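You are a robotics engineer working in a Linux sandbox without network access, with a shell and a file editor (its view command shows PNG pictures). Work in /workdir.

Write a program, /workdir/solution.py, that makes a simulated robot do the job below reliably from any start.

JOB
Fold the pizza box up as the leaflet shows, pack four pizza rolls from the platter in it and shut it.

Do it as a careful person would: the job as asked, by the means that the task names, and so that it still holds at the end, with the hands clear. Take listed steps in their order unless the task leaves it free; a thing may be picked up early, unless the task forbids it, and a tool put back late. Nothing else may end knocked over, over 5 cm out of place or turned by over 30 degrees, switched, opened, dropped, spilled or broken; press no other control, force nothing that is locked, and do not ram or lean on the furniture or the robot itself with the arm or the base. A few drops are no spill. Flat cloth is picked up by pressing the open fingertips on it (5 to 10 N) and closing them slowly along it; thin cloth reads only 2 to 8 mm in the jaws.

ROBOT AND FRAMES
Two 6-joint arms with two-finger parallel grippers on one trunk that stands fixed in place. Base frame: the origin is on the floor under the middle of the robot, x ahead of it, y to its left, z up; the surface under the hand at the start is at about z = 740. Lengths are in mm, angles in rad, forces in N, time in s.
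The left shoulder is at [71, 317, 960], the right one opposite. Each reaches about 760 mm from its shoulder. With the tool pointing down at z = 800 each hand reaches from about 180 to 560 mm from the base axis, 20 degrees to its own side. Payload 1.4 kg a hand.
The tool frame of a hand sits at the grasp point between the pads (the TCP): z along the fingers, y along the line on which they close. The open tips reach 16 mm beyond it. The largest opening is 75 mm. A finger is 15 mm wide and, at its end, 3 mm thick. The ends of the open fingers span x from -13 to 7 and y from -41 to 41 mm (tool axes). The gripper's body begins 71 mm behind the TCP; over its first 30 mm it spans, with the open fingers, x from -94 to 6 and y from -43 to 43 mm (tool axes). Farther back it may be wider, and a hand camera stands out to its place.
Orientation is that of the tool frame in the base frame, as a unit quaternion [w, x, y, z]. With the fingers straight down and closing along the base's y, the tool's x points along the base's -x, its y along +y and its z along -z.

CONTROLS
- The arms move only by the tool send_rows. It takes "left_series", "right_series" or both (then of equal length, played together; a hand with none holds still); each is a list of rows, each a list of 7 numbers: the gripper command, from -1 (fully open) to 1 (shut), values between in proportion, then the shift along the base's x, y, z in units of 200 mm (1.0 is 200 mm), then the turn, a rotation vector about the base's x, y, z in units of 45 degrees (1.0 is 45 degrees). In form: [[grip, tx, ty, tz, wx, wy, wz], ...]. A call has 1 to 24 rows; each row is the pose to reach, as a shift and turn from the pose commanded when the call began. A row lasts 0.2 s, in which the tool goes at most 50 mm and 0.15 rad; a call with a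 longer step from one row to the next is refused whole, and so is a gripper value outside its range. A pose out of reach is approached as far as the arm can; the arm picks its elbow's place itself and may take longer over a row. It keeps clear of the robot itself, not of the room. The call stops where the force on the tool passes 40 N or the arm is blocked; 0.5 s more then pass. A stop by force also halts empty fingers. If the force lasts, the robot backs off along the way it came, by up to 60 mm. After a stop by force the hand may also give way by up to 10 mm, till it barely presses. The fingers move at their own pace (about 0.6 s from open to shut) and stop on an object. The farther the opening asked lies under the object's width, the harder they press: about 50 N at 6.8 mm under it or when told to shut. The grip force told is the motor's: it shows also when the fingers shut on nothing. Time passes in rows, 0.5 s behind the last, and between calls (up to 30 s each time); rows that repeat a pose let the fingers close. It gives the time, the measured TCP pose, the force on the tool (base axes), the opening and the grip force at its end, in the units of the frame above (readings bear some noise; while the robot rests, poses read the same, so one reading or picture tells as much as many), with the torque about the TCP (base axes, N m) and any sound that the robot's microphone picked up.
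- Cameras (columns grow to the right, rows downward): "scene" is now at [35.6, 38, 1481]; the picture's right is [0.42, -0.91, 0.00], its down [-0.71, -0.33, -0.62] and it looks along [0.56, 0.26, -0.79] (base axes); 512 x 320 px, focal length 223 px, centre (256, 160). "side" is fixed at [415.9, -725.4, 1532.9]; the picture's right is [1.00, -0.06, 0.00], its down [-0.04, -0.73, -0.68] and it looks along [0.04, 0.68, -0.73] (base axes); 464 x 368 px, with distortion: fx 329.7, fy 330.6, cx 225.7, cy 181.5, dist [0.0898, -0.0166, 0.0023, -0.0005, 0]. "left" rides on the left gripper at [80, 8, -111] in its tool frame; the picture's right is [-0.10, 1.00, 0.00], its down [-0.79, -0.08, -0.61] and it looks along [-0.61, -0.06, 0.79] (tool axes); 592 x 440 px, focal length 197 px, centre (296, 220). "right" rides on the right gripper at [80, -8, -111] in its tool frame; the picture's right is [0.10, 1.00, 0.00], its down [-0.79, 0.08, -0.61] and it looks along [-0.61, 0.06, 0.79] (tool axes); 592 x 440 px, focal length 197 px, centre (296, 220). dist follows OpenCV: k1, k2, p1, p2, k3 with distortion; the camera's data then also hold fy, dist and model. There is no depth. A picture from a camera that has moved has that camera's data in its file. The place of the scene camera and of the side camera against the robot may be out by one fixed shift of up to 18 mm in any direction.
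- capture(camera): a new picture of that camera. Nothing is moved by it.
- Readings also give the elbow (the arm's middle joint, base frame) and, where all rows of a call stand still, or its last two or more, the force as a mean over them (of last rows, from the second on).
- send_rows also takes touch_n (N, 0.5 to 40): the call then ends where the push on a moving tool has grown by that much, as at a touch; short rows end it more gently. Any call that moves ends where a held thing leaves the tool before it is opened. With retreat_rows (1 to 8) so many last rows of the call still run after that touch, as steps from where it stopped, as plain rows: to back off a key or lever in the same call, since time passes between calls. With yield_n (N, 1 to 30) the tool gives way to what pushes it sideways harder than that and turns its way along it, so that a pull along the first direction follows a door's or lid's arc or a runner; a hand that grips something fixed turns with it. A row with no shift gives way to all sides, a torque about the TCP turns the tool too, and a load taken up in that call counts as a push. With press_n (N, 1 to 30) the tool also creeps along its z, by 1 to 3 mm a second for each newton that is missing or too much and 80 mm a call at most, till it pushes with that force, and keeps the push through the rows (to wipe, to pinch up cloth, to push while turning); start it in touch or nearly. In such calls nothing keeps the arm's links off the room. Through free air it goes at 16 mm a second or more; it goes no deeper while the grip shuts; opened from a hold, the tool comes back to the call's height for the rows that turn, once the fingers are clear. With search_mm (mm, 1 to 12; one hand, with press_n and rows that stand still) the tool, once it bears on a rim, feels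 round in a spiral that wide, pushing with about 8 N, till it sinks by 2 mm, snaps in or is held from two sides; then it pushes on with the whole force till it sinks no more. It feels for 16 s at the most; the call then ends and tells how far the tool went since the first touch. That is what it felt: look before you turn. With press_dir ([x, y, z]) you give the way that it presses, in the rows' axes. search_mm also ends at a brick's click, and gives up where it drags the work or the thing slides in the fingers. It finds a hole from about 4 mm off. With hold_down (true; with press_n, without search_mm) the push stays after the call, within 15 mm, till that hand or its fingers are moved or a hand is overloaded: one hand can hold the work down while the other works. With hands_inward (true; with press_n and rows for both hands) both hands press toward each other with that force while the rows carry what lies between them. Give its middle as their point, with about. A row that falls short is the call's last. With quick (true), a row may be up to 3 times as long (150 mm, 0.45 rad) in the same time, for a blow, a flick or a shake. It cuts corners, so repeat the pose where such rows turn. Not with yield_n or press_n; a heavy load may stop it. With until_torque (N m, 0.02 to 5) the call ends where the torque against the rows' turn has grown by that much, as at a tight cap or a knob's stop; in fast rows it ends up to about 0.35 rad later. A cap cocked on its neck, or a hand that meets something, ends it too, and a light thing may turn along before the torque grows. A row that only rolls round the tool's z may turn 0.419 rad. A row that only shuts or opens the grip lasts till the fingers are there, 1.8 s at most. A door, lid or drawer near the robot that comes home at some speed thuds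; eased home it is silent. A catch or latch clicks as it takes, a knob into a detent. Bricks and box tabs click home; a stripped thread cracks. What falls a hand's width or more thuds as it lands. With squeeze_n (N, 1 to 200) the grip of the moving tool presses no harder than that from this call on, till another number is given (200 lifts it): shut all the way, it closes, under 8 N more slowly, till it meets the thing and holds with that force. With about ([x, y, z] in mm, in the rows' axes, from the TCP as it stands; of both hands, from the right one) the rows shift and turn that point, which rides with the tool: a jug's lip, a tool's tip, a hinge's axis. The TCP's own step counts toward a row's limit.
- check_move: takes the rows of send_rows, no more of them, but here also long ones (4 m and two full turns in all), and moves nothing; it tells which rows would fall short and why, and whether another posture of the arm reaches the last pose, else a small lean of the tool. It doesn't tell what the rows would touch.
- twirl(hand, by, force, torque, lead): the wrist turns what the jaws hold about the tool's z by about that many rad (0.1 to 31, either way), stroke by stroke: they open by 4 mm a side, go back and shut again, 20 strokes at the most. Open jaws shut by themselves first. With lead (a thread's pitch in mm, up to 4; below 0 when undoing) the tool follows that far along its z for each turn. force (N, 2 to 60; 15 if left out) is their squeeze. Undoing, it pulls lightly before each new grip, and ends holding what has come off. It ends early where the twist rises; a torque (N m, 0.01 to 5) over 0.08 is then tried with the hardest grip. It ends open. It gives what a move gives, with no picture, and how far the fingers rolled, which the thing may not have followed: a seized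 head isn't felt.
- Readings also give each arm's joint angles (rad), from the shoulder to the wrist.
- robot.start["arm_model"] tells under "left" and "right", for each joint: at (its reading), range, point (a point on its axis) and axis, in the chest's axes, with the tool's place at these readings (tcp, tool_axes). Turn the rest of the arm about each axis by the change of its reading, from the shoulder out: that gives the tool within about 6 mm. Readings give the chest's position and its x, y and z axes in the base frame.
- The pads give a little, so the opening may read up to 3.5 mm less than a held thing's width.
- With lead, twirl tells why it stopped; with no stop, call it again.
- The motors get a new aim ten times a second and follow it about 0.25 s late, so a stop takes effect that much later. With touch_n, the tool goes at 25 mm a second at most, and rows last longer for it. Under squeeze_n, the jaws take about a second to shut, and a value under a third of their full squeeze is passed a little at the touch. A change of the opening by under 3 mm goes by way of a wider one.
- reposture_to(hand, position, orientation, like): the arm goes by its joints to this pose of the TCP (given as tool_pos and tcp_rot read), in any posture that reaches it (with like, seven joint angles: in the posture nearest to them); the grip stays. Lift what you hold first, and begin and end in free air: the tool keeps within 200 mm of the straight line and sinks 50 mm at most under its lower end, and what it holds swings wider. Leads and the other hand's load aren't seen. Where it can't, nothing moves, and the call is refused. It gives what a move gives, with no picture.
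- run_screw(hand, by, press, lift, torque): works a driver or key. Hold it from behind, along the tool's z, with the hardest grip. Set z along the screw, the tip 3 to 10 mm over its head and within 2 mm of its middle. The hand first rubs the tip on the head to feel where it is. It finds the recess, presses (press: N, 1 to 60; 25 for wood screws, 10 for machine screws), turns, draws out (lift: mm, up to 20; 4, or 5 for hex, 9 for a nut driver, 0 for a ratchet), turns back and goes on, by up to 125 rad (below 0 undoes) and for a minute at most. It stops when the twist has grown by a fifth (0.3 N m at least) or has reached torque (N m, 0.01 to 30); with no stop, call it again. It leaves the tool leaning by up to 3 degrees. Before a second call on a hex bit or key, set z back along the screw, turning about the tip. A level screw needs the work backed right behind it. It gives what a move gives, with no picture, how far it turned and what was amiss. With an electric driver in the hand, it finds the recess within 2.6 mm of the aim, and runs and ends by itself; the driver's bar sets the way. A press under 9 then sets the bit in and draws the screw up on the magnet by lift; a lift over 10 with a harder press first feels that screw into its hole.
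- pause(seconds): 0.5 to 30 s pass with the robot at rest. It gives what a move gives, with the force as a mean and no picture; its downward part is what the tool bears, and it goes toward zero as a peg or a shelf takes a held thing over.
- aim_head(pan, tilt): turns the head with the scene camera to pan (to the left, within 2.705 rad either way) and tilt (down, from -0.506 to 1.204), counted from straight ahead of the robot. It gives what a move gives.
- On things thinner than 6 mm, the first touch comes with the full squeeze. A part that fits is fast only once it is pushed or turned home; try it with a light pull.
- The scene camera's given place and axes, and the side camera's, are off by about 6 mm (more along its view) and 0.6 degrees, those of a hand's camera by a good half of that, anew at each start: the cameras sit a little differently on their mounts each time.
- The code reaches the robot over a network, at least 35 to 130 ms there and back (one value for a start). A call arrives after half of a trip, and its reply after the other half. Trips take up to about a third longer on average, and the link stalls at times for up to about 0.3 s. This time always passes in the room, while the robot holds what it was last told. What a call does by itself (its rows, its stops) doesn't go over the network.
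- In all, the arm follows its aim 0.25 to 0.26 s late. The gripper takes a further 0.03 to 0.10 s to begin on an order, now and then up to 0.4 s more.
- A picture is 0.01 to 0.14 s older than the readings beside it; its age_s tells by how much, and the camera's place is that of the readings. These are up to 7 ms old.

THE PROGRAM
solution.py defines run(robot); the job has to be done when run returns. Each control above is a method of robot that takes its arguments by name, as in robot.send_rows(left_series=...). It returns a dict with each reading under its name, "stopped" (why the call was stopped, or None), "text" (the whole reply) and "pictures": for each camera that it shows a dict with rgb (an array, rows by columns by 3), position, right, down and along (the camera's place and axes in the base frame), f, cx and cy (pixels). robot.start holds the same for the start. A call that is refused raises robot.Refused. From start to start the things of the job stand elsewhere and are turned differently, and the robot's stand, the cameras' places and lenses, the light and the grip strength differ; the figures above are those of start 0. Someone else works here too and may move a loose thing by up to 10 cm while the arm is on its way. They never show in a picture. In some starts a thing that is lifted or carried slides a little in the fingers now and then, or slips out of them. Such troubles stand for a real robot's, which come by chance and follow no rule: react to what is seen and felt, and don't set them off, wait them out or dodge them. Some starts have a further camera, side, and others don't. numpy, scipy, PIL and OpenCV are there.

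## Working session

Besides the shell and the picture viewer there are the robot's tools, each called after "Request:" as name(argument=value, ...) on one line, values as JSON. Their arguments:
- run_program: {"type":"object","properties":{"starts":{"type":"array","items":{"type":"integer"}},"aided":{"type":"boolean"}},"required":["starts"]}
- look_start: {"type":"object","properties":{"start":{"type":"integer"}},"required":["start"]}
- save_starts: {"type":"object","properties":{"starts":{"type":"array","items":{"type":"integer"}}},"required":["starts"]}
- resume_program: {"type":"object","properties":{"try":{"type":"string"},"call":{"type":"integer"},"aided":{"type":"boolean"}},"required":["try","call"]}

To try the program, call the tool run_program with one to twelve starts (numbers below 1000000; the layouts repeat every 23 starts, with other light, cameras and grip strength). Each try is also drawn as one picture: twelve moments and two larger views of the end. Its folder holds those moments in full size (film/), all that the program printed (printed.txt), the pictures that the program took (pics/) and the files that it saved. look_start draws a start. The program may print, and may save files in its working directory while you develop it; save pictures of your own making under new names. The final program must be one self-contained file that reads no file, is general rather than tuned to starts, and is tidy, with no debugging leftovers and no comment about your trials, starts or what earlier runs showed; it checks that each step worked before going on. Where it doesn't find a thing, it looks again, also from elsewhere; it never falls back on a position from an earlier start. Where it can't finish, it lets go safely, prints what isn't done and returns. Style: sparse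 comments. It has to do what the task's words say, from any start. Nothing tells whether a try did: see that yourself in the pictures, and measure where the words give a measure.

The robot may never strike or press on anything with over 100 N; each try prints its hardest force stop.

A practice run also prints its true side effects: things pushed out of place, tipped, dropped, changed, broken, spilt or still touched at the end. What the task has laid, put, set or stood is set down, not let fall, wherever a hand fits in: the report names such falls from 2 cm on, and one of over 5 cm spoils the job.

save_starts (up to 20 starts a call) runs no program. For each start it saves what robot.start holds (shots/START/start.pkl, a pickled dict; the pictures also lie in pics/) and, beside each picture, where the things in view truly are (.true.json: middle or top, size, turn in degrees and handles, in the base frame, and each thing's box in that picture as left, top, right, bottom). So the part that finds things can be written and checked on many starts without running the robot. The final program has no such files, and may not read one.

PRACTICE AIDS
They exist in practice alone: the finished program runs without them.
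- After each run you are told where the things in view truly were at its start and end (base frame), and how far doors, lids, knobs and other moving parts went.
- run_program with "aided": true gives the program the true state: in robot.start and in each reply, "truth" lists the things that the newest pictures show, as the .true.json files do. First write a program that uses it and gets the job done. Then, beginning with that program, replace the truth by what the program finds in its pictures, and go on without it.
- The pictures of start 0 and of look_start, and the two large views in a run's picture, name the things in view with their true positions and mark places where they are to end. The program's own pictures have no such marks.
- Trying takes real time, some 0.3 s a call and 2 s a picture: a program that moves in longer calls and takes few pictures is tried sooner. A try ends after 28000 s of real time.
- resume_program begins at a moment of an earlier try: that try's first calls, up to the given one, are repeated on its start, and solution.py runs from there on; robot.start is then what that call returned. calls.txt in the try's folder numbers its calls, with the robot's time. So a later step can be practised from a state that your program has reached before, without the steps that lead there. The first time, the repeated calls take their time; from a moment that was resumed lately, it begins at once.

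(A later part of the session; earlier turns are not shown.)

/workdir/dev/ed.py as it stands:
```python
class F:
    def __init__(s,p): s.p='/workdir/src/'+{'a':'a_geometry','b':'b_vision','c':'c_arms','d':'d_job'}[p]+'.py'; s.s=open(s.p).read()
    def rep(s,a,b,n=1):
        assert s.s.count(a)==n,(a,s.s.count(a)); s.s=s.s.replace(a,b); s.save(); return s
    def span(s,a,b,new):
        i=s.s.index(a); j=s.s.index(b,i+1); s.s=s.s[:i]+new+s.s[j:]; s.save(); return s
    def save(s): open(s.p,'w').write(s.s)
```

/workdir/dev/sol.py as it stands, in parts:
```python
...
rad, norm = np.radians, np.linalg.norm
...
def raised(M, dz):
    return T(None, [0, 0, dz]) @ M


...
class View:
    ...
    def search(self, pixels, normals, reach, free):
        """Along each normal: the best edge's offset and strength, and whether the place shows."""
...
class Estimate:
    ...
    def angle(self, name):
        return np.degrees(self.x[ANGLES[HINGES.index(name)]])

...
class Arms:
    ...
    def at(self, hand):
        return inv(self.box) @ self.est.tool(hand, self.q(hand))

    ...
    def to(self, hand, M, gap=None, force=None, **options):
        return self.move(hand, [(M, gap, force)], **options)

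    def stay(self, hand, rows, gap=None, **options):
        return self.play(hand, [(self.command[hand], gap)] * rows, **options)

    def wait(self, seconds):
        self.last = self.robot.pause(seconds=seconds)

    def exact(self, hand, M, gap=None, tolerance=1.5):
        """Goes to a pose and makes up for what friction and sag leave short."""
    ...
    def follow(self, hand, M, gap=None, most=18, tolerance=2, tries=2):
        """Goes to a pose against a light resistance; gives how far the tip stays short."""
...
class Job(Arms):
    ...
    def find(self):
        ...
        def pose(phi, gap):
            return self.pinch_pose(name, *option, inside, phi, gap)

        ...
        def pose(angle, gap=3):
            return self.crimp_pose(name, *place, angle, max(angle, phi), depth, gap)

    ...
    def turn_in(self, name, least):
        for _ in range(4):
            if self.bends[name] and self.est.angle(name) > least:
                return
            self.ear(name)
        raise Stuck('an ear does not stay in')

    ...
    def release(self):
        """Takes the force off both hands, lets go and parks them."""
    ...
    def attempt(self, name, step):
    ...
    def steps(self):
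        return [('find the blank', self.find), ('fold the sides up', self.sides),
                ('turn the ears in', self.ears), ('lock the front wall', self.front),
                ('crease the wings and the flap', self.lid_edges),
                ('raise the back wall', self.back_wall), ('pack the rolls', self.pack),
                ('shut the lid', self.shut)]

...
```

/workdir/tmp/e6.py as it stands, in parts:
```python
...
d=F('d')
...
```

View /workdir/tmp/m.png

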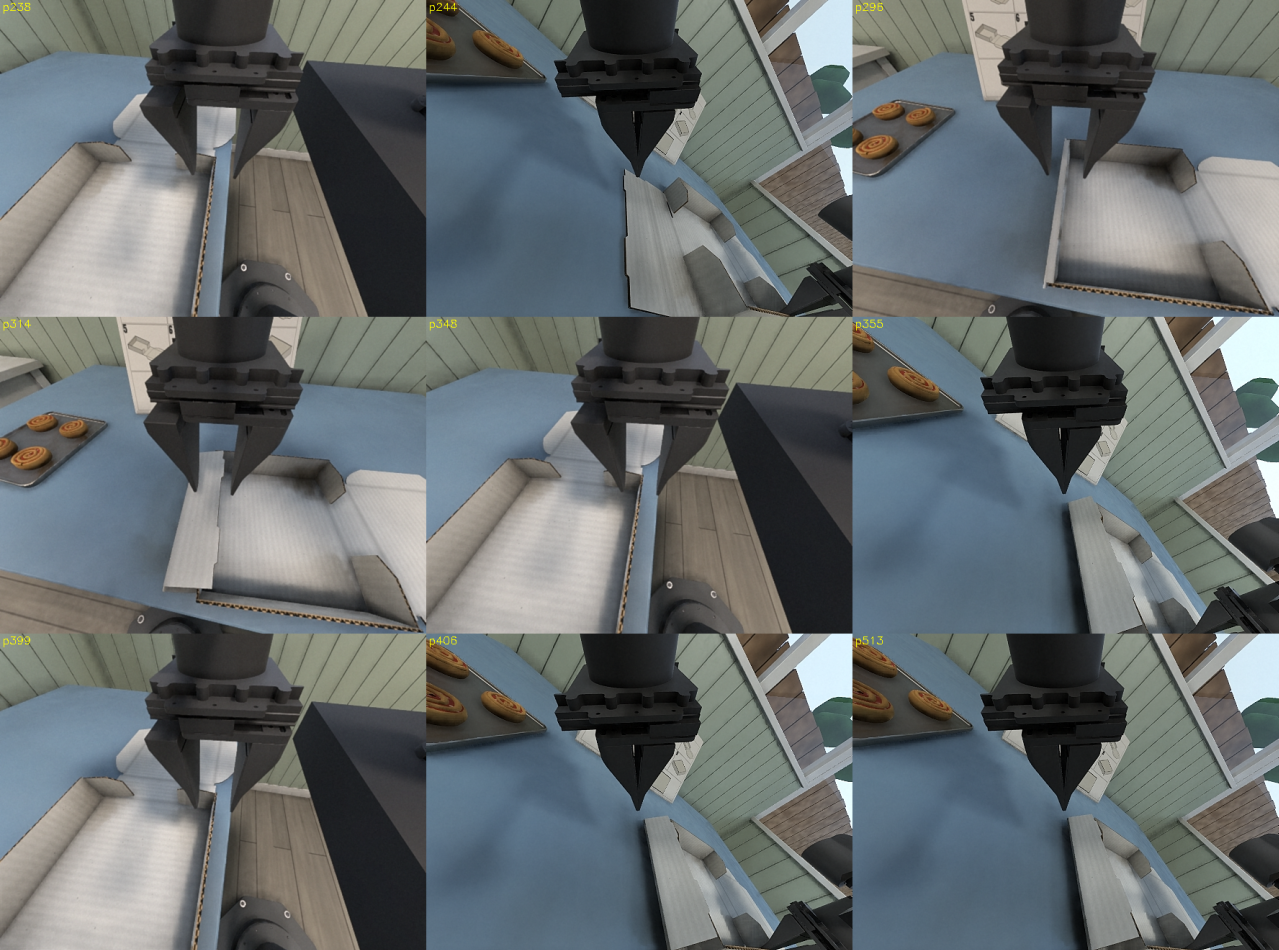

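```bash
cd /workdir; python3 - <<'E'
import sys; sys.path.insert(0,'dev')
from ed import F
f=F('d')
f.rep("""        for _ in range(4):
            if self.bends[name] and self.est.angle(name) > least:
""","""        \"\"\"The more often an ear has been bent right over, the less it need seem to stay in.\"\"\"
        for _ in range(4):
            if self.bends[name] and self.est.angle(name) > least - 3 * min(self.bends[name], 4):
""")
f.rep("self.turn_in(name, 72)","self.turn_in(name, 75)")
f.rep("self.turn_in(name, 78)","self.turn_in(name, 79)")
E
cat > dev/x_front.py <<'E'
s.find()
natural=norm(s.est.x[:2]-[479,-61])<25
print('natural',natural)
seat=s.seat; n=[0]
def fake(s=s,seat=seat,n=n):
    n[0]+=1
    if n[0]>1: return seat()
    s.stay(LEFT, 2, 12); s.stay(LEFT, 2, 0, squeeze_n=30); s.wait(4)
    M=s.at(LEFT); s.to(LEFT, raised(M,6), 0); s.to(LEFT, raised(M,6), 60); s.to(LEFT, raised(M,65), squeeze_n=200)
    return False
if not natural: s.seat=fake
for name,step in s.steps()[1:]:
    if not s.attempt(name,step): break
s.release()
E
dev/cfg code=x_front.py to=front troubles=3
```

```text
(no output)
```

Request:
run_program(starts=[106,104,105,108], aided=true)

```text
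start 106: the program ran to its end; ended at 391 s after 237 calls; force stops 0; side effects: none; picture: runs/083_start106/film.png
truly, at the start (base frame, mm): pizza box middle [479.0, -61.0, 741.0], turned 171.0 degrees; pizza roll middle [419.0, 268.0, 754.0], turned -14.0 degrees; pizza box inside top [479.0, -62.0, 743.0], turned 171.0 degrees; pizza roll middle [513.0, 261.0, 754.0], turned 146.0 degrees; pizza roll middle [426.0, 354.0, 754.0], turned -94.0 degrees; pizza roll middle [519.0, 347.0, 754.0], turned 66.0 degrees; pizza box right side middle [365.0, -42.0, 741.0], turned to 0.0 degrees (shut 90.0, open 0.0); pizza box right front ear middle [384.0, 79.0, 741.0], turned to -0.0 degrees (shut 90.0, open 0.0); pizza box right back ear middle [346.0, -161.0, 741.0], turned to 0.0 degrees (shut 90.0, open 0.0); platter middle [469.0, 308.0, 745.0], turned -94.0 degrees; pizza box front wall middle [498.0, 59.0, 741.0], turned to -0.0 degrees (shut 90.0, open 0.0); pizza box back wall middle [460.0, -180.0, 741.0], turned to -0.0 degrees (shut 90.0, open 0.0); pizza box wall top middle [502.0, 86.0, 741.0], turned to -0.0 degrees (shut 90.0, open 0.0); pizza box right lid wing middle [336.0, -280.0, 741.0], turned to 0.0 degrees (shut 90.0, open 0.0); pizza box inner wall middle [507.0, 112.0, 741.0], turned to 0.0 degrees (shut 90.0, open 0.0); pizza box lid middle [441.0, -294.0, 741.0], turned to 0.0 degrees (shut 90.0, open 0.0)
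truly, at the end (base frame, mm): pizza box middle [380.0, -182.0, 741.0], turned 179.0 degrees; pizza roll middle [419.0, 268.0, 754.0], turned -14.0 degrees; pizza box inside top [380.0, -184.0, 743.0], turned 179.0 degrees; pizza roll middle [513.0, 261.0, 754.0], turned 146.0 degrees; pizza roll middle [426.0, 354.0, 754.0], turned -94.0 degrees; pizza roll middle [519.0, 347.0, 754.0], turned 66.0 degrees; pizza box lid flap middle [376.0, -529.0, 742.0], turned to 0.0 degrees (shut 90.0, open 0.0); pizza box right lid wing middle [271.0, -420.0, 742.0], turned to 0.6 degrees (shut 90.0, open 0.0); pizza box lid middle [377.0, -418.0, 741.0], turned to -0.0 degrees (shut 90.0, open 0.0); pizza box left lid wing middle [483.0, -423.0, 742.0], turned to 0.3 degrees (shut 90.0, open 0.0); pizza box right back ear middle [314.0, -276.0, 765.0], turned to 86.2 degrees (shut 90.0, open 0.0); pizza box back wall middle [379.0, -303.0, 741.0], turned to -0.0 degrees (shut 90.0, open 0.0); pizza box left back ear middle [444.0, -278.0, 766.0], turned to 85.5 degrees (shut 90.0, open 0.0)
truly, parts that move: pizza box right side turns from 90 (shut) to 0 (open) degrees: 0 at the start, 0 to 135.4 on the way, 89.9 at the end; pizza box right front ear turns from 90 (shut) to 0 (open) degrees: -0 at the start, -1.5 to 161.1 on the way, 89.6 at the end; pizza box right back ear turns from 90 (shut) to 0 (open) degrees: 0 at the start, -1.4 to 161.3 on the way, 86.2 at the end; pizza box front wall turns from 90 (shut) to 0 (open) degrees: -0 at the start, -0.9 to 90.6 on the way, 89.5 at the end; pizza box back wall turns from 90 (shut) to 0 (open) degrees: -0 at the start, -1 to 6.9 on the way, -0 at the end; pizza box wall top turns from 90 (shut) to 0 (open) degrees: -0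 at the start, -0.1 to 97.3 on the way, 79.9 at the end; pizza box right lid wing turns from 90 (shut) to 0 (open) degrees: 0 at the start, 0 to 0.6 on the way, 0.6 at the end; pizza box inner wall turns from 90 (shut) to 0 (open) degrees: 0 at the start, 0 to 110.9 on the way, 99.1 at the end

start 104: the program ran to its end; ended at 29 s after 15 calls; force stops 0; side effects: none; picture: runs/083_start104/film.png
truly, at the start (base frame, mm): pizza box middle [390.0, -195.0, 741.0], turned -178.0 degrees; pizza roll middle [379.0, 193.0, 754.0], turned -41.0 degrees; pizza box inside top [390.0, -197.0, 743.0], turned -178.0 degrees; pizza roll middle [506.0, 207.0, 754.0], turned -161.0 degrees; pizza roll middle [441.0, 264.0, 754.0], turned 119.0 degrees; pizza roll middle [444.0, 136.0, 754.0], turned 39.0 degrees; pizza box right front ear middle [270.0, -76.0, 741.0], turned to -0.0 degrees (shut 90.0, open 0.0); pizza box front wall middle [386.0, -74.0, 741.0], turned to -0.0 degrees (shut 90.0, open 0.0); pizza box wall top middle [385.0, -47.0, 741.0], turned to -0.0 degrees (shut 90.0, open 0.0); pizza box inner wall middle [384.0, -20.0, 741.0], turned to 0.0 degrees (shut 90.0, open 0.0); platter middle [443.0, 200.0, 745.0], turned -41.0 degrees; pizza box right side middle [274.0, -199.0, 741.0], turned to 0.0 degrees (shut 90.0, open 0.0); pizza box left front ear middle [501.0, -69.0, 741.0], turned to -0.0 degrees (shut 90.0, open 0.0); pizza box left side middle [505.0, -192.0, 741.0], turned to 0.0 degrees (shut 90.0, open 0.0); pizza box right back ear middle [278.0, -319.0, 741.0], turned to 0.0 degrees (shut 90.0, open 0.0); pizza box back wall middle [394.0, -316.0, 741.0], turned to -0.0 degrees (shut 90.0, open 0.0)
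truly, at the end (base frame, mm): pizza box middle [390.0, -195.0, 741.0], turned -178.0 degrees; pizza roll middle [379.0, 193.0, 754.0], turned -41.0 degrees; pizza box inside top [390.0, -197.0, 743.0], turned -178.0 degrees; pizza roll middle [506.0, 207.0, 754.0], turned -161.0 degrees; pizza roll middle [441.0, 264.0, 754.0], turned 119.0 degrees; pizza roll middle [444.0, 136.0, 754.0], turned 39.0 degrees; pizza box right lid wing middle [292.0, -438.0, 741.0], turned to 0.0 degrees (shut 90.0, open 0.0); pizza box lid flap middle [401.0, -542.0, 741.0], turned to 0.0 degrees (shut 90.0, open 0.0); pizza box lid middle [397.0, -431.0, 741.0], turned to 0.0 degrees (shut 90.0, open 0.0); pizza box right back ear middle [278.0, -319.0, 741.0], turned to 0.0 degrees (shut 90.0, open 0.0); pizza box left lid wing middle [503.0, -431.0, 741.0], turned to 0.0 degrees (shut 90.0, open 0.0); pizza box back wall middle [394.0, -316.0, 741.0], turned to -0.0 degrees (shut 90.0, open 0.0)
truly, parts that move: pizza box right front ear turns from 90 (shut) to 0 (open) degrees: -0 at the start, -0 to -0 on the way, -0 at the end; pizza box front wall turns from 90 (shut) to 0 (open) degrees: -0 at the start, -0 to -0 on the way, -0 at the end; pizza box wall top turns from 90 (shut) to 0 (open) degrees: -0 at the start, -0 to -0 on the way, -0 at the end; pizza box inner wall turns from 90 (shut) to 0 (open) degrees: 0 at the start, 0 to 0 on the way, 0 at the end; pizza box right side turns from 90 (shut) to 0 (open) degrees: 0 at the start, 0 to 0 on the way, 0 at the end; pizza box left front ear turns from 90 (shut) to 0 (open) degrees: -0 at the start, -0 to -0 on the way, -0 at the end; pizza box left side turns from 90 (shut) to 0 (open) degrees: 0 at the start, 0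 to 0 on the way, 0 at the end; pizza box right back ear turns from 90 (shut) to 0 (open) degrees: 0 at the start, 0 to 0 on the way, 0 at the end

start 105: the program ran to its end; ended at 26 s after 15 calls; force stops 0; side effects: none; picture: runs/083_start105/film.png
truly, at the start (base frame, mm): pizza box middle [450.0, -240.0, 741.0], turned 159.0 degrees; pizza roll middle [552.0, 173.0, 754.0], turned -51.0 degrees; pizza box inside top [449.0, -242.0, 743.0], turned 159.0 degrees; pizza roll middle [626.0, 232.0, 754.0], turned 109.0 degrees; pizza roll middle [606.0, 106.0, 754.0], turned 29.0 degrees; pizza roll middle [680.0, 165.0, 754.0], turned -171.0 degrees; pizza box right side middle [341.0, -199.0, 741.0], turned to 0.0 degrees (shut 90.0, open 0.0); pizza box right front ear middle [385.0, -85.0, 741.0], turned to -0.0 degrees (shut 90.0, open 0.0); pizza box right back ear middle [299.0, -312.0, 741.0], turned to 0.0 degrees (shut 90.0, open 0.0); pizza box front wall middle [493.0, -127.0, 741.0], turned to -0.0 degrees (shut 90.0, open 0.0); pizza box wall top middle [502.0, -102.0, 741.0], turned to -0.0 degrees (shut 90.0, open 0.0); pizza box back wall middle [407.0, -353.0, 741.0], turned to -0.0 degrees (shut 90.0, open 0.0); pizza box inner wall middle [512.0, -77.0, 741.0], turned to 0.0 degrees (shut 90.0, open 0.0); pizza box left side middle [558.0, -281.0, 741.0], turned to 0.0 degrees (shut 90.0, open 0.0); pizza box left front ear middle [601.0, -167.0, 741.0], turned to -0.0 degrees (shut 90.0, open 0.0); pizza box right lid wing middle [265.0, -426.0, 741.0], turned to 0.0 degrees (shut 90.0, open 0.0)
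truly, at the end (base frame, mm): pizza box middle [450.0, -240.0, 741.0], turned 159.0 degrees; pizza roll middle [552.0, 173.0, 754.0], turned -51.0 degrees; pizza box inside top [449.0, -242.0, 743.0], turned 159.0 degrees; pizza roll middle [626.0, 232.0, 754.0], turned 109.0 degrees; pizza roll middle [606.0, 106.0, 754.0], turned 29.0 degrees; pizza roll middle [680.0, 165.0, 754.0], turned -171.0 degrees; pizza box lid flap middle [326.0, -565.0, 741.0], turned to 0.0 degrees (shut 90.0, open 0.0); pizza box right lid wing middle [265.0, -426.0, 741.0], turned to 0.0 degrees (shut 90.0, open 0.0); pizza box lid middle [365.0, -461.0, 741.0], turned to 0.0 degrees (shut 90.0, open 0.0); pizza box left lid wing middle [463.0, -502.0, 741.0], turned to 0.0 degrees (shut 90.0, open 0.0); pizza box right back ear middle [299.0, -312.0, 741.0], turned to 0.0 degrees (shut 90.0, open 0.0); pizza box back wall middle [407.0, -353.0, 741.0], turned to -0.0 degrees (shut 90.0, open 0.0); pizza box left back ear middle [515.0, -394.0, 741.0], turned to 0.0 degrees (shut 90.0, open 0.0)
truly, parts that move: pizza box right side turns from 90 (shut) to 0 (open) degrees: 0 at the start, 0 to 0 on the way, 0 at the end; pizza box right front ear turns from 90 (shut) to 0 (open) degrees: -0 at the start, -0 to -0 on the way, -0 at the end; pizza box right back ear turns from 90 (shut) to 0 (open) degrees: 0 at the start, 0 to 0 on the way, 0 at the end; pizza box front wall turns from 90 (shut) to 0 (open) degrees: -0 at the start, -0 to -0 on the way, -0 at the end; pizza box wall top turns from 90 (shut) to 0 (open) degrees: -0 at the start, -0 to -0 on the way, -0 at the end; pizza box back wall turns from 90 (shut) to 0 (open) degrees: -0 at the start, -0 to -0 on the way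, -0 at the end; pizza box inner wall turns from 90 (shut) to 0 (open) degrees: 0 at the start, 0 to 0 on the way, 0 at the end; pizza box left side turns from 90 (shut) to 0 (open) degrees: 0 at the start, 0 to 0 on the way, 0 at the end

start 108: the program ran to its end; ended at 26 s after 15 calls; force stops 0; side effects: none; picture: runs/083_start108/film.png
truly, at the start (base frame, mm): pizza box middle [450.0, -257.0, 741.0], turned -169.0 degrees; pizza roll middle [366.0, 204.0, 754.0], turned -19.0 degrees; pizza box inside top [450.0, -259.0, 743.0], turned -169.0 degrees; pizza roll middle [383.0, 119.0, 754.0], turned -99.0 degrees; pizza roll middle [475.0, 138.0, 754.0], turned 101.0 degrees; pizza roll middle [458.0, 222.0, 754.0], turned -179.0 degrees; pizza box right front ear middle [313.0, -159.0, 741.0], turned to -0.0 degrees (shut 90.0, open 0.0); pizza box front wall middle [427.0, -139.0, 741.0], turned to -0.0 degrees (shut 90.0, open 0.0); pizza box wall top middle [422.0, -112.0, 741.0], turned to -0.0 degrees (shut 90.0, open 0.0); pizza box inner wall middle [417.0, -85.0, 741.0], turned to 0.0 degrees (shut 90.0, open 0.0); pizza box right side middle [336.0, -279.0, 741.0], turned to 0.0 degrees (shut 90.0, open 0.0); pizza box left front ear middle [540.0, -115.0, 741.0], turned to -0.0 degrees (shut 90.0, open 0.0); pizza box left side middle [563.0, -236.0, 741.0], turned to 0.0 degrees (shut 90.0, open 0.0); pizza box right back ear middle [359.0, -397.0, 741.0], turned to 0.0 degrees (shut 90.0, open 0.0); pizza box back wall middle [473.0, -376.0, 741.0], turned to -0.0 degrees (shut 90.0, open 0.0); pizza box left back ear middle [586.0, -354.0, 741.0], turned to 0.0 degrees (shut 90.0, open 0.0)
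truly, at the end (base frame, mm): pizza box middle [450.0, -257.0, 741.0], turned -169.0 degrees; pizza roll middle [366.0, 204.0, 754.0], turned -19.0 degrees; pizza box inside top [450.0, -259.0, 743.0], turned -169.0 degrees; pizza roll middle [383.0, 119.0, 754.0], turned -99.0 degrees; pizza roll middle [475.0, 138.0, 754.0], turned 101.0 degrees; pizza roll middle [458.0, 222.0, 754.0], turned -179.0 degrees; pizza box right lid wing middle [391.0, -513.0, 741.0], turned to 0.0 degrees (shut 90.0, open 0.0); pizza box right back ear middle [359.0, -397.0, 741.0], turned to 0.0 degrees (shut 90.0, open 0.0); pizza box lid flap middle [515.0, -598.0, 741.0], turned to 0.0 degrees (shut 90.0, open 0.0); pizza box lid middle [494.0, -489.0, 741.0], turned to 0.0 degrees (shut 90.0, open 0.0); pizza box back wall middle [473.0, -376.0, 741.0], turned to -0.0 degrees (shut 90.0, open 0.0); pizza box right side middle [336.0, -279.0, 741.0], turned to 0.0 degrees (shut 90.0, open 0.0)
truly, parts that move: pizza box right front ear turns from 90 (shut) to 0 (open) degrees: -0 at the start, -0 to -0 on the way, -0 at the end; pizza box front wall turns from 90 (shut) to 0 (open) degrees: -0 at the start, -0 to -0 on the way, -0 at the end; pizza box wall top turns from 90 (shut) to 0 (open) degrees: -0 at the start, -0 to -0 on the way, -0 at the end; pizza box inner wall turns from 90 (shut) to 0 (open) degrees: 0 at the start, 0 to 0 on the way, 0 at the end; pizza box right side turns from 90 (shut) to 0 (open) degrees: 0 at the start, 0 to 0 on the way, 0 at the end; pizza box left front ear turns from 90 (shut) to 0 (open) degrees: -0 at the start, -0 to -0 on the way, -0 at the end; pizza box left side turns from 90 (shut) to 0 (open) degrees: 0 at the start, 0 to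 0 on the way, 0 at the end; pizza box right back ear turns from 90 (shut) to 0 (open) degrees: 0 at the start, 0 to 0 on the way, 0 at the end
```

```bash
cd /workdir; for s in 106 104 105 108; do echo == $s; sed -n '/MARK front/,$p' runs/083_start$s/out.txt | sed 's/ \(fBE\|nBE\|fFE\|nFE\)=[0-9-]*//g' | cut -c1-190; done
```

```text
== 106
MARK front 176 t317 box[ 377 -179  742],0,0 fS=86 nS=80
   > 216 360.1 follow:908<roll_front<front l ['stopped in row 3 (left hand): the held thing left the tool; the commanded pose is now the measured one']
   > 228 373.7 seat:1701<roll_front<front l ['heard: click, click']
 230 t376 seat True | box[ 380 -182  742],-1,0 FW=90 IW=99 fS=89 nS=90 WT=80
 232 t378 roll_front  | box[ 380 -182  741],-1,0 FW=90 IW=99 fS=89 nS=90 WT=80
MARK end 235 t385 box[ 380 -182  741],-1,0 FW=90 IW=99 fS=89 nS=90 WT=80
END 237 391.2 box[ 380 -182  741],-1,0 FW=90 IW=99 fS=89 nS=90 WT=80
== 104
== 105
== 108
```

```bash
cd /workdir; tail -8 runs/083_start104/out.txt | cut -c1-200; sed -n '/roll_front/p' runs/083_start106/trace.txt | sed 's/ \(fBE\|nBE\|fFE\|nFE\|fS\|nS\)=[0-9-]*//g; s/<roll_front<front//; s/box\[[^ ]* *[^ ]* *[^ ]* *[^ ]*\],[-0-9]*,//' | tail -38 | cut -c1-130; sed -n '208,256p' runs/082_start106/calls.txt | awk '{printf "%s:%.1f ", $1, $2-t; t=$2}'
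```

```text
  File "/workdir/dev/exp.py", line 81, in attempt
    s.mark(step.__name__); ok=Job.attempt(s,name,step)
    ~~~~~~^^^^^^^^^^^^^^^
  File "/workdir/dev/exp.py", line 76, in mark
    pickle.dump((d,s.robot.n,s.robot.th),open(f'ck_{name}.pkl','wb')); print('MARK',name,s.robot.n,f"t{s.last['t']:.0f}",s.robot.truth(True))
    ~~~~~~~~~~~^^^^^^^^^^^^^^^^^^^^^^^^^^^^^^^^^^^^^^^^^^^^^^^^^^^^^^
_pickle.PicklingError: Can't pickle <function fake at 0x7fb6c3af7560>: attribute lookup fake on exp failed
END 15 28.3 box[ 390 -195  741],2,0 
195 t339.1 follow:908 l2 [143.8  -5.8  67.6] g0.0/43 F[ 1. -1. -2.] 1 FW=49 IW=6 WT=8 
196 t339.9 follow:908 l1 [139.7  -5.8  70.9] g0.0/43 F[-0. -2. -3.] 1 FW=53 IW=6 WT=8 
197 t341.0 follow:908 l2 [122.5  -4.4  80.4] g0.0/43 F[ 5.  3. -3.] 1 FW=67 IW=6 WT=7 
198 t342.0 follow:908 l2 [96.5 -6.8 92.4] g0.0/43 F[6. 6. 2.] 0 FW=86 IW=5 WT=6 
199 t342.8 follow:908 l1 [95.1 -6.8 92.3] g0.0/43 F[ 1. -0.  2.] 0 FW=87 IW=5 WT=6 
200 t343.9 follow:908 l2 [82.1 -7.3 87.8] g0.0/43 F[ 2. -1.  3.] 0 FW=91 IW=10 WT=12 
201 t344.7 follow:908 l1 [81.  -7.6 86.9] g0.0/43 F[4. 2. 5.] 0 FW=91 IW=12 WT=14 
202 t345.9 follow:908 l3 [84.3 -9.5 60.2] g51.8/0 F[2. 0. 4.] 0 FW=91 IW=13 WT=28 
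203 t346.7 follow:908 l1 [86.  -9.9 60.9] g51.8/1 F[1. 1. 4.] 0 FW=91 IW=12 WT=28 
204 t347.6 follow:908 l1 [ 86.6 -10.1  60.8] g52.0/1 F[0. 1. 3.] 0 FW=91 IW=11 WT=28 
205 t348.7 follow:908 l2 [83.6 -9.7 55.2] g50.4/1 F[ 1. -0.  6.] 0 FW=91 IW=12 WT=38 
206 t349.5 follow:908 l1 [83.4 -9.7 53.9] g50.4/2 F[-2. -2.  4.] 0 FW=91 IW=12 WT=41 
207 t350.4 follow:908 l1 [ 86.4 -10.   51.8] g50.4/2 F[1. 2. 5.] 0 FW=91 IW=12 WT=42 
208 t351.5 follow:908 l2 [81.8 -8.8 45.3] g43.7/1 F[1. 3. 7.] 0 FW=90 IW=11 WT=64 
209 t352.3 follow:908 l1 [81.7 -8.3 42.5] g43.7/2 F[-3. -4.  3.] 0 FW=89 IW=11 WT=71 
210 t353.2 follow:908 l1 [82.8 -8.8 40.2] g43.7/2 F[ 0. -0.  5.] 0 FW=88 IW=11 WT=76 
211 t354.2 follow:908 l2 [86.  -8.1 36.8] g36.6/2 F[3. 1. 8.] 0 FW=84 IW=12 WT=94 
212 t355.5 follow:908 l1 [83.1 -8.  33.7] g35.0/6 F[2. 1. 7.] 0 FW=85 IW=22 WT=91 
213 t357.1 follow:908 l2 [83.9 -5.6 18.3] g30.1/1 F[-1. -1.  4.] 0 FW=88 IW=48 WT=97 
214 t357.9 follow:908 l1 [86.3 -6.4 18.3] g30.1/2 F[-1.  1.  4.] 0 FW=88 IW=48 WT=97 
215 t358.7 follow:908 l1 [86.7 -5.9 18.7] g30.1/2 F[-0. -0.  3.] 0 FW=88 IW=48 WT=97 
216 t360.1 follow:908 l3 [84.9 -5.5 20.4] g20.7/5 F[-5. -3. -0.] 0 FW=89 IW=62 WT=97 stopped in row 3 (left hand): the held thing 
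217 t361.6 follow:908 l4 [92.3 -1.3 20.2] g20.9/8 F[2. 3. 3.] 0 FW=89 IW=62 WT=97 
218 t362.4 follow:908 l1 [90.8 -1.7 20. ] g21.2/9 F[-5. -4.  6.] 0 FW=89 IW=62 WT=97 
219 t363.2 follow:908 l1 [91.5 -4.  19.7] g21.2/9 F[2. 3. 7.] 0 FW=89 IW=62 WT=97 
220 t364.1 follow:908 l1 [91.4 -4.3 19.5] g21.2/8 F[2. 2. 8.] 0 FW=89 IW=62 WT=96 
221 t364.9 follow:908 l1 [91.7 -4.9 19.3] g21.2/9 F[-1.  1.  9.] 0 FW=89 IW=62 WT=96 
222 t365.7 follow:908 l1 [91.8 -5.1 19.3] g21.2/8 F[-1.  2. 10.] 0 FW=89 IW=62 WT=96 
223 t367.5 seat:1691 l2 [91.2 -7.  19.9] g16.1/33 F[1. 3. 9.] 0 FW=90 IW=88 WT=78 
224 t368.5 seat:1692 l2 [91.3 -7.  19.8] g16.1/33 F[ 1.  2. 10.] 0 FW=90 IW=88 WT=78 
225 t370.0 seat:1696 l2 [92.9 -7.8 21.4] g9.7/40 F[-1.  1.  2.] 0 FW=90 IW=108 WT=70 
226 t371.1 seat:1701 l2 [91.4 -8.3 21.5] g9.0/24 F[4. 3. 1.] 0 FW=90 IW=111 WT=69 
227 t372.4 seat:1701 l1 [90.5 -9.4 20.8] g9.9/34 F[3. 1. 4.] 0 FW=90 IW=106 WT=74 
228 t373.7 seat:1701 l1 [ 89.6 -10.3  20.3] g11.5/30 F[ 1. -1.  5.] 0 FW=90 IW=101 WT=80 heard: click, click 
229 t375.1 seat:1702 l1 [97.7 -8.6 18.7] g29.7/0 F[-7. -6. -2.] 0 FW=90 IW=99 WT=80 
230 t376.1 seat:1703 l2 [91.7 -7.1 82.2] g29.7/0 F[ 7.  5. -1.] 0 FW=90 IW=99 WT=80 
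231 t377.4 roll_front:1677<front r1 [-51.   91.1  30.2] g30.1/0 F[-0. -0. -0.] 0 FW=90 IW=99 WT=80 
232 t378.5 roll_front:1678<front r2 [-50.3  92.3  79.8] g30.1/0 F[ 0. -0. -2.] 0 FW=90 IW=99 WT=80 
208:364.1 209:0.8 210:0.2 211:1.2 212:0.8 213:0.8 214:1.2 215:1.0 216:1.1 217:1.2 218:1.2 219:0.8 220:1.1 221:0.8 222:1.0 223:0.9 224:1.0 225:1.0 226:1.1 227:1.0 228:1.2 229:0.9 230:0.8 231:1.6 232:0.8 233:0.8 234:1.0 235:0.9 236:0.8 237:1.0 238:0.9 239:1.0 240:1.4 241:0.8 242:1.2 243:0.8 244:1.1 245:0.8 246:0.9 247:1.4 248:0.8 249:1.4 250:0.8 251:1.3 252:1.4 253:0.8 254:1.0 255:1.4 256:1.0 
```

```bash
cd /workdir; python3 - <<'E'
import glob,re
for p in sorted(glob.glob('runs/0[67]*_start*/trace.txt')):
    L=[l for l in open(p) if re.search(r' (seat|press_tabs):|<press_tabs',l)]
    if not L or int(p[5:8])<64: continue
    out=[]
    for l in L:
        m=re.search(r' (\w+):(\d+).* g([\d.]+)/',l)
        if not m: continue
        wt=re.search(r'WT=(\d+)',l)
        if m[1]=='seat': out.append(f"{m[2][-1]}:{float(m[3]):.0f}"+(f'/{wt[1]}' if wt else '')+('*' if 'click' in l else ''))
        elif m[1]=='press_tabs': out.append('P'+('*' if 'click' in l else ''))
    print(p[5:8],p[14:17],*out)
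E
```

```text
070 26/ 8:17/158 9:17/158 6:30/143 7:30/90 8:12/113 9:0/88 6:30/82 7:30/81 8:12/84 9:0/84 6:30/84 7:30/84 8:12/88 9:0/88 6:30/88 7:30/88
070 30/ 8:17/161 9:18/161 6:28/158 7:30/158 8:12/157 9:0/157 6:30/157 7:30/157
070 38/ 8:12/63 9:0/65 6:30/55 7:30/36 8:12/60 9:0/61 6:30/52 7:30/37 8:12/61 9:0/62 6:30/56 7:30/36 8:13/62 9:0/57 6:30/57 7:30/36
071 38/ 9:19/89 0:19/90 7:29/81 8:30/53 9:12/53 0:0/53 7:30/53 8:30/53
072 26/ 9:12/73 9:12/74 0:9/75 6:9/77 6:10/79 6:11/80* 7:30/79 8:30/79
074 47/ 1:14/73 2:9/71 8:9/73 8:10/75 8:11/79 9:30/79 0:30/79 P P* P
074 51/ 1:14/72 2:9/72 8:9/73 8:10/76 8:12/80* 9:30/80 0:30/80
074 53/ 1:13/72 2:9/71 8:9/73 8:10/75 8:10/78 9:30/79 0:30/79 P P* P
074 54/ 1:14/73 2:9/70 8:9/72 8:10/76 8:12/80* 9:30/80 0:30/80
074 59/ 1:16/79 2:16/79 9:30/83 0:30/56 1:12/53 2:0/53 9:30/52 0:30/52 1:12/54 2:0/54 9:30/54 0:30/54 1:12/54 2:0/54 9:30/54 0:30/54
074 61/ 1:14/72 2:9/71 8:9/73 8:10/77 8:12/80* 9:30/80 0:30/80
075 46/ 7:17/81 8:17/81 2:9/70 7:9/75 7:10/77 7:11/80* 8:30/80 9:30/80
075 48/ 7:16/82* 7:12/84 8:9/84 8:30/84 9:30/84
075 49/ 7:18/96 8:19/97 2:13/76 2:12/73 2:13/69 2:15/61 8:30/68 9:30/58 7:13/70 8:9/70 7:9/72 7:10/75 7:12/80* 8:30/80 9:30/80
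075 52/ 7:14/73 8:9/71 7:9/72 7:10/75 7:11/78 8:31/80 9:30/80 P
075 55/ 7:13/71 8:9/72 7:9/74 7:10/77 7:12/80* 8:30/80 9:30/80
075 57/ 7:13/72 8:9/72 7:9/73 7:10/75 7:12/80* 8:29/80 9:29/80
075 59/ 7:12/81* 7:12/84 8:9/84 8:30/84 9:30/84
075 62/ 7:17/80 8:17/79 2:10/69 7:9/76 7:10/80* 8:30/79 9:30/79
075 64/ 7:19/95 8:19/93 2:12/71 7:10/69 7:10/73 7:12/78 8:31/79 9:30/79 P
075 65/ 7:14/72 8:9/71 7:9/72 7:10/75 7:12/80* 8:30/80 9:30/80
075 67/ 7:18/89 8:17/84 2:10/70 7:9/70 7:10/74 7:11/78 8:30/79 9:30/79 P P* P
077 69/ 7:14/74 8:10/70 7:9/74 7:10/77 7:12/80* 8:30/80 9:30/80
077 73/ 7:19/90 8:19/90 2:12/72 2:12/70 7:9/70 7:10/75 7:12/80* 8:30/80 9:30/80
077 75/ 7:16/80 8:16/80 2:10/70 7:9/69 7:10/73 7:11/78 8:30/78 9:30/78 P P* P
077 79/ 7:14/70 8:9/73 7:9/75 7:10/78 7:13/80* 8:30/80 9:30/80
077 81/ 7:18/90 8:18/90 2:13/74 2:12/70 7:9/70 7:10/74 7:12/80* 8:30/80 9:30/80
077 82/ 7:13/71 8:9/73 7:9/74 7:10/77 7:12/80* 8:29/79 9:29/79
077 83/ 7:16/77 8:15/77 2:9/69 7:9/75 7:10/79 7:11/80* 8:30/80 9:30/80
077 86/ 7:18/85 8:18/85 2:11/71 7:9/71 7:10/74 7:12/80* 8:30/79 9:30/79
077 87/ 7:19/88 8:19/87 2:10/70 7:9/71 7:10/75 7:12/80* 8:30/80 9:30/80
077 89/ 7:13/72 8:9/71 7:9/72 7:10/76 7:12/80* 8:30/80 9:30/80
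077 90/ 7:15/75 8:9/70 7:9/72 7:10/75 7:12/79 8:30/81* 9:30/81
077 91/ 7:14/73 8:9/72 7:9/73 7:10/76 7:11/80* 8:30/79 9:30/79
```

```bash
cd /workdir; python3 - <<'E'
import sys; sys.path.insert(0,'dev')
from ed import F
f=F('d')
f.rep("for deg in (4, 8, 12):","for deg in (4, 8, 12, 15, 18, 21):")
f.rep("""            for out in (100, 70, 45, 25, 10):
                self.follow(LEFT, *pose(*option, *np.add(path[8], [out, -out / 15])), tolerance=4)
""","""            astride = [pose(*option, np.add(outer, (-45, 55)), outer) for outer in
                       ((118, 12), (75, 7), (42, 7), (29, 16), (18, 22), (9, 25))]
            self.exact(LEFT, *astride[0], 2)
            for M, gap in astride[1:]:
                self.follow(LEFT, M, gap, tolerance=4)
""")
E
cat > dev/x_front.py <<'E'
s.find()
V=int(s.est.x[0])%3
print('variant',V)
seat=Dev.seat; n=[0]
def fake(s,seat=seat,n=n,V=V):
    n[0]+=1
    if n[0]>1: return seat(s)
    if V==0:
        s.stay(LEFT, 2, 12); s.stay(LEFT, 2, 0, squeeze_n=30); s.wait(4)
        s.to(LEFT, raised(s.at(LEFT),5), 0)
    M=s.at(LEFT); s.to(LEFT, M, 60); s.to(LEFT, raised(M,65), squeeze_n=200)
    return False
Dev.seat=fake
for name,step in s.steps()[1:]:
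    if not s.attempt(name,step): break
s.release()
E
dev/cfg code=x_front.py to=front troubles=3 dump=0
```

```text
(no output)
```

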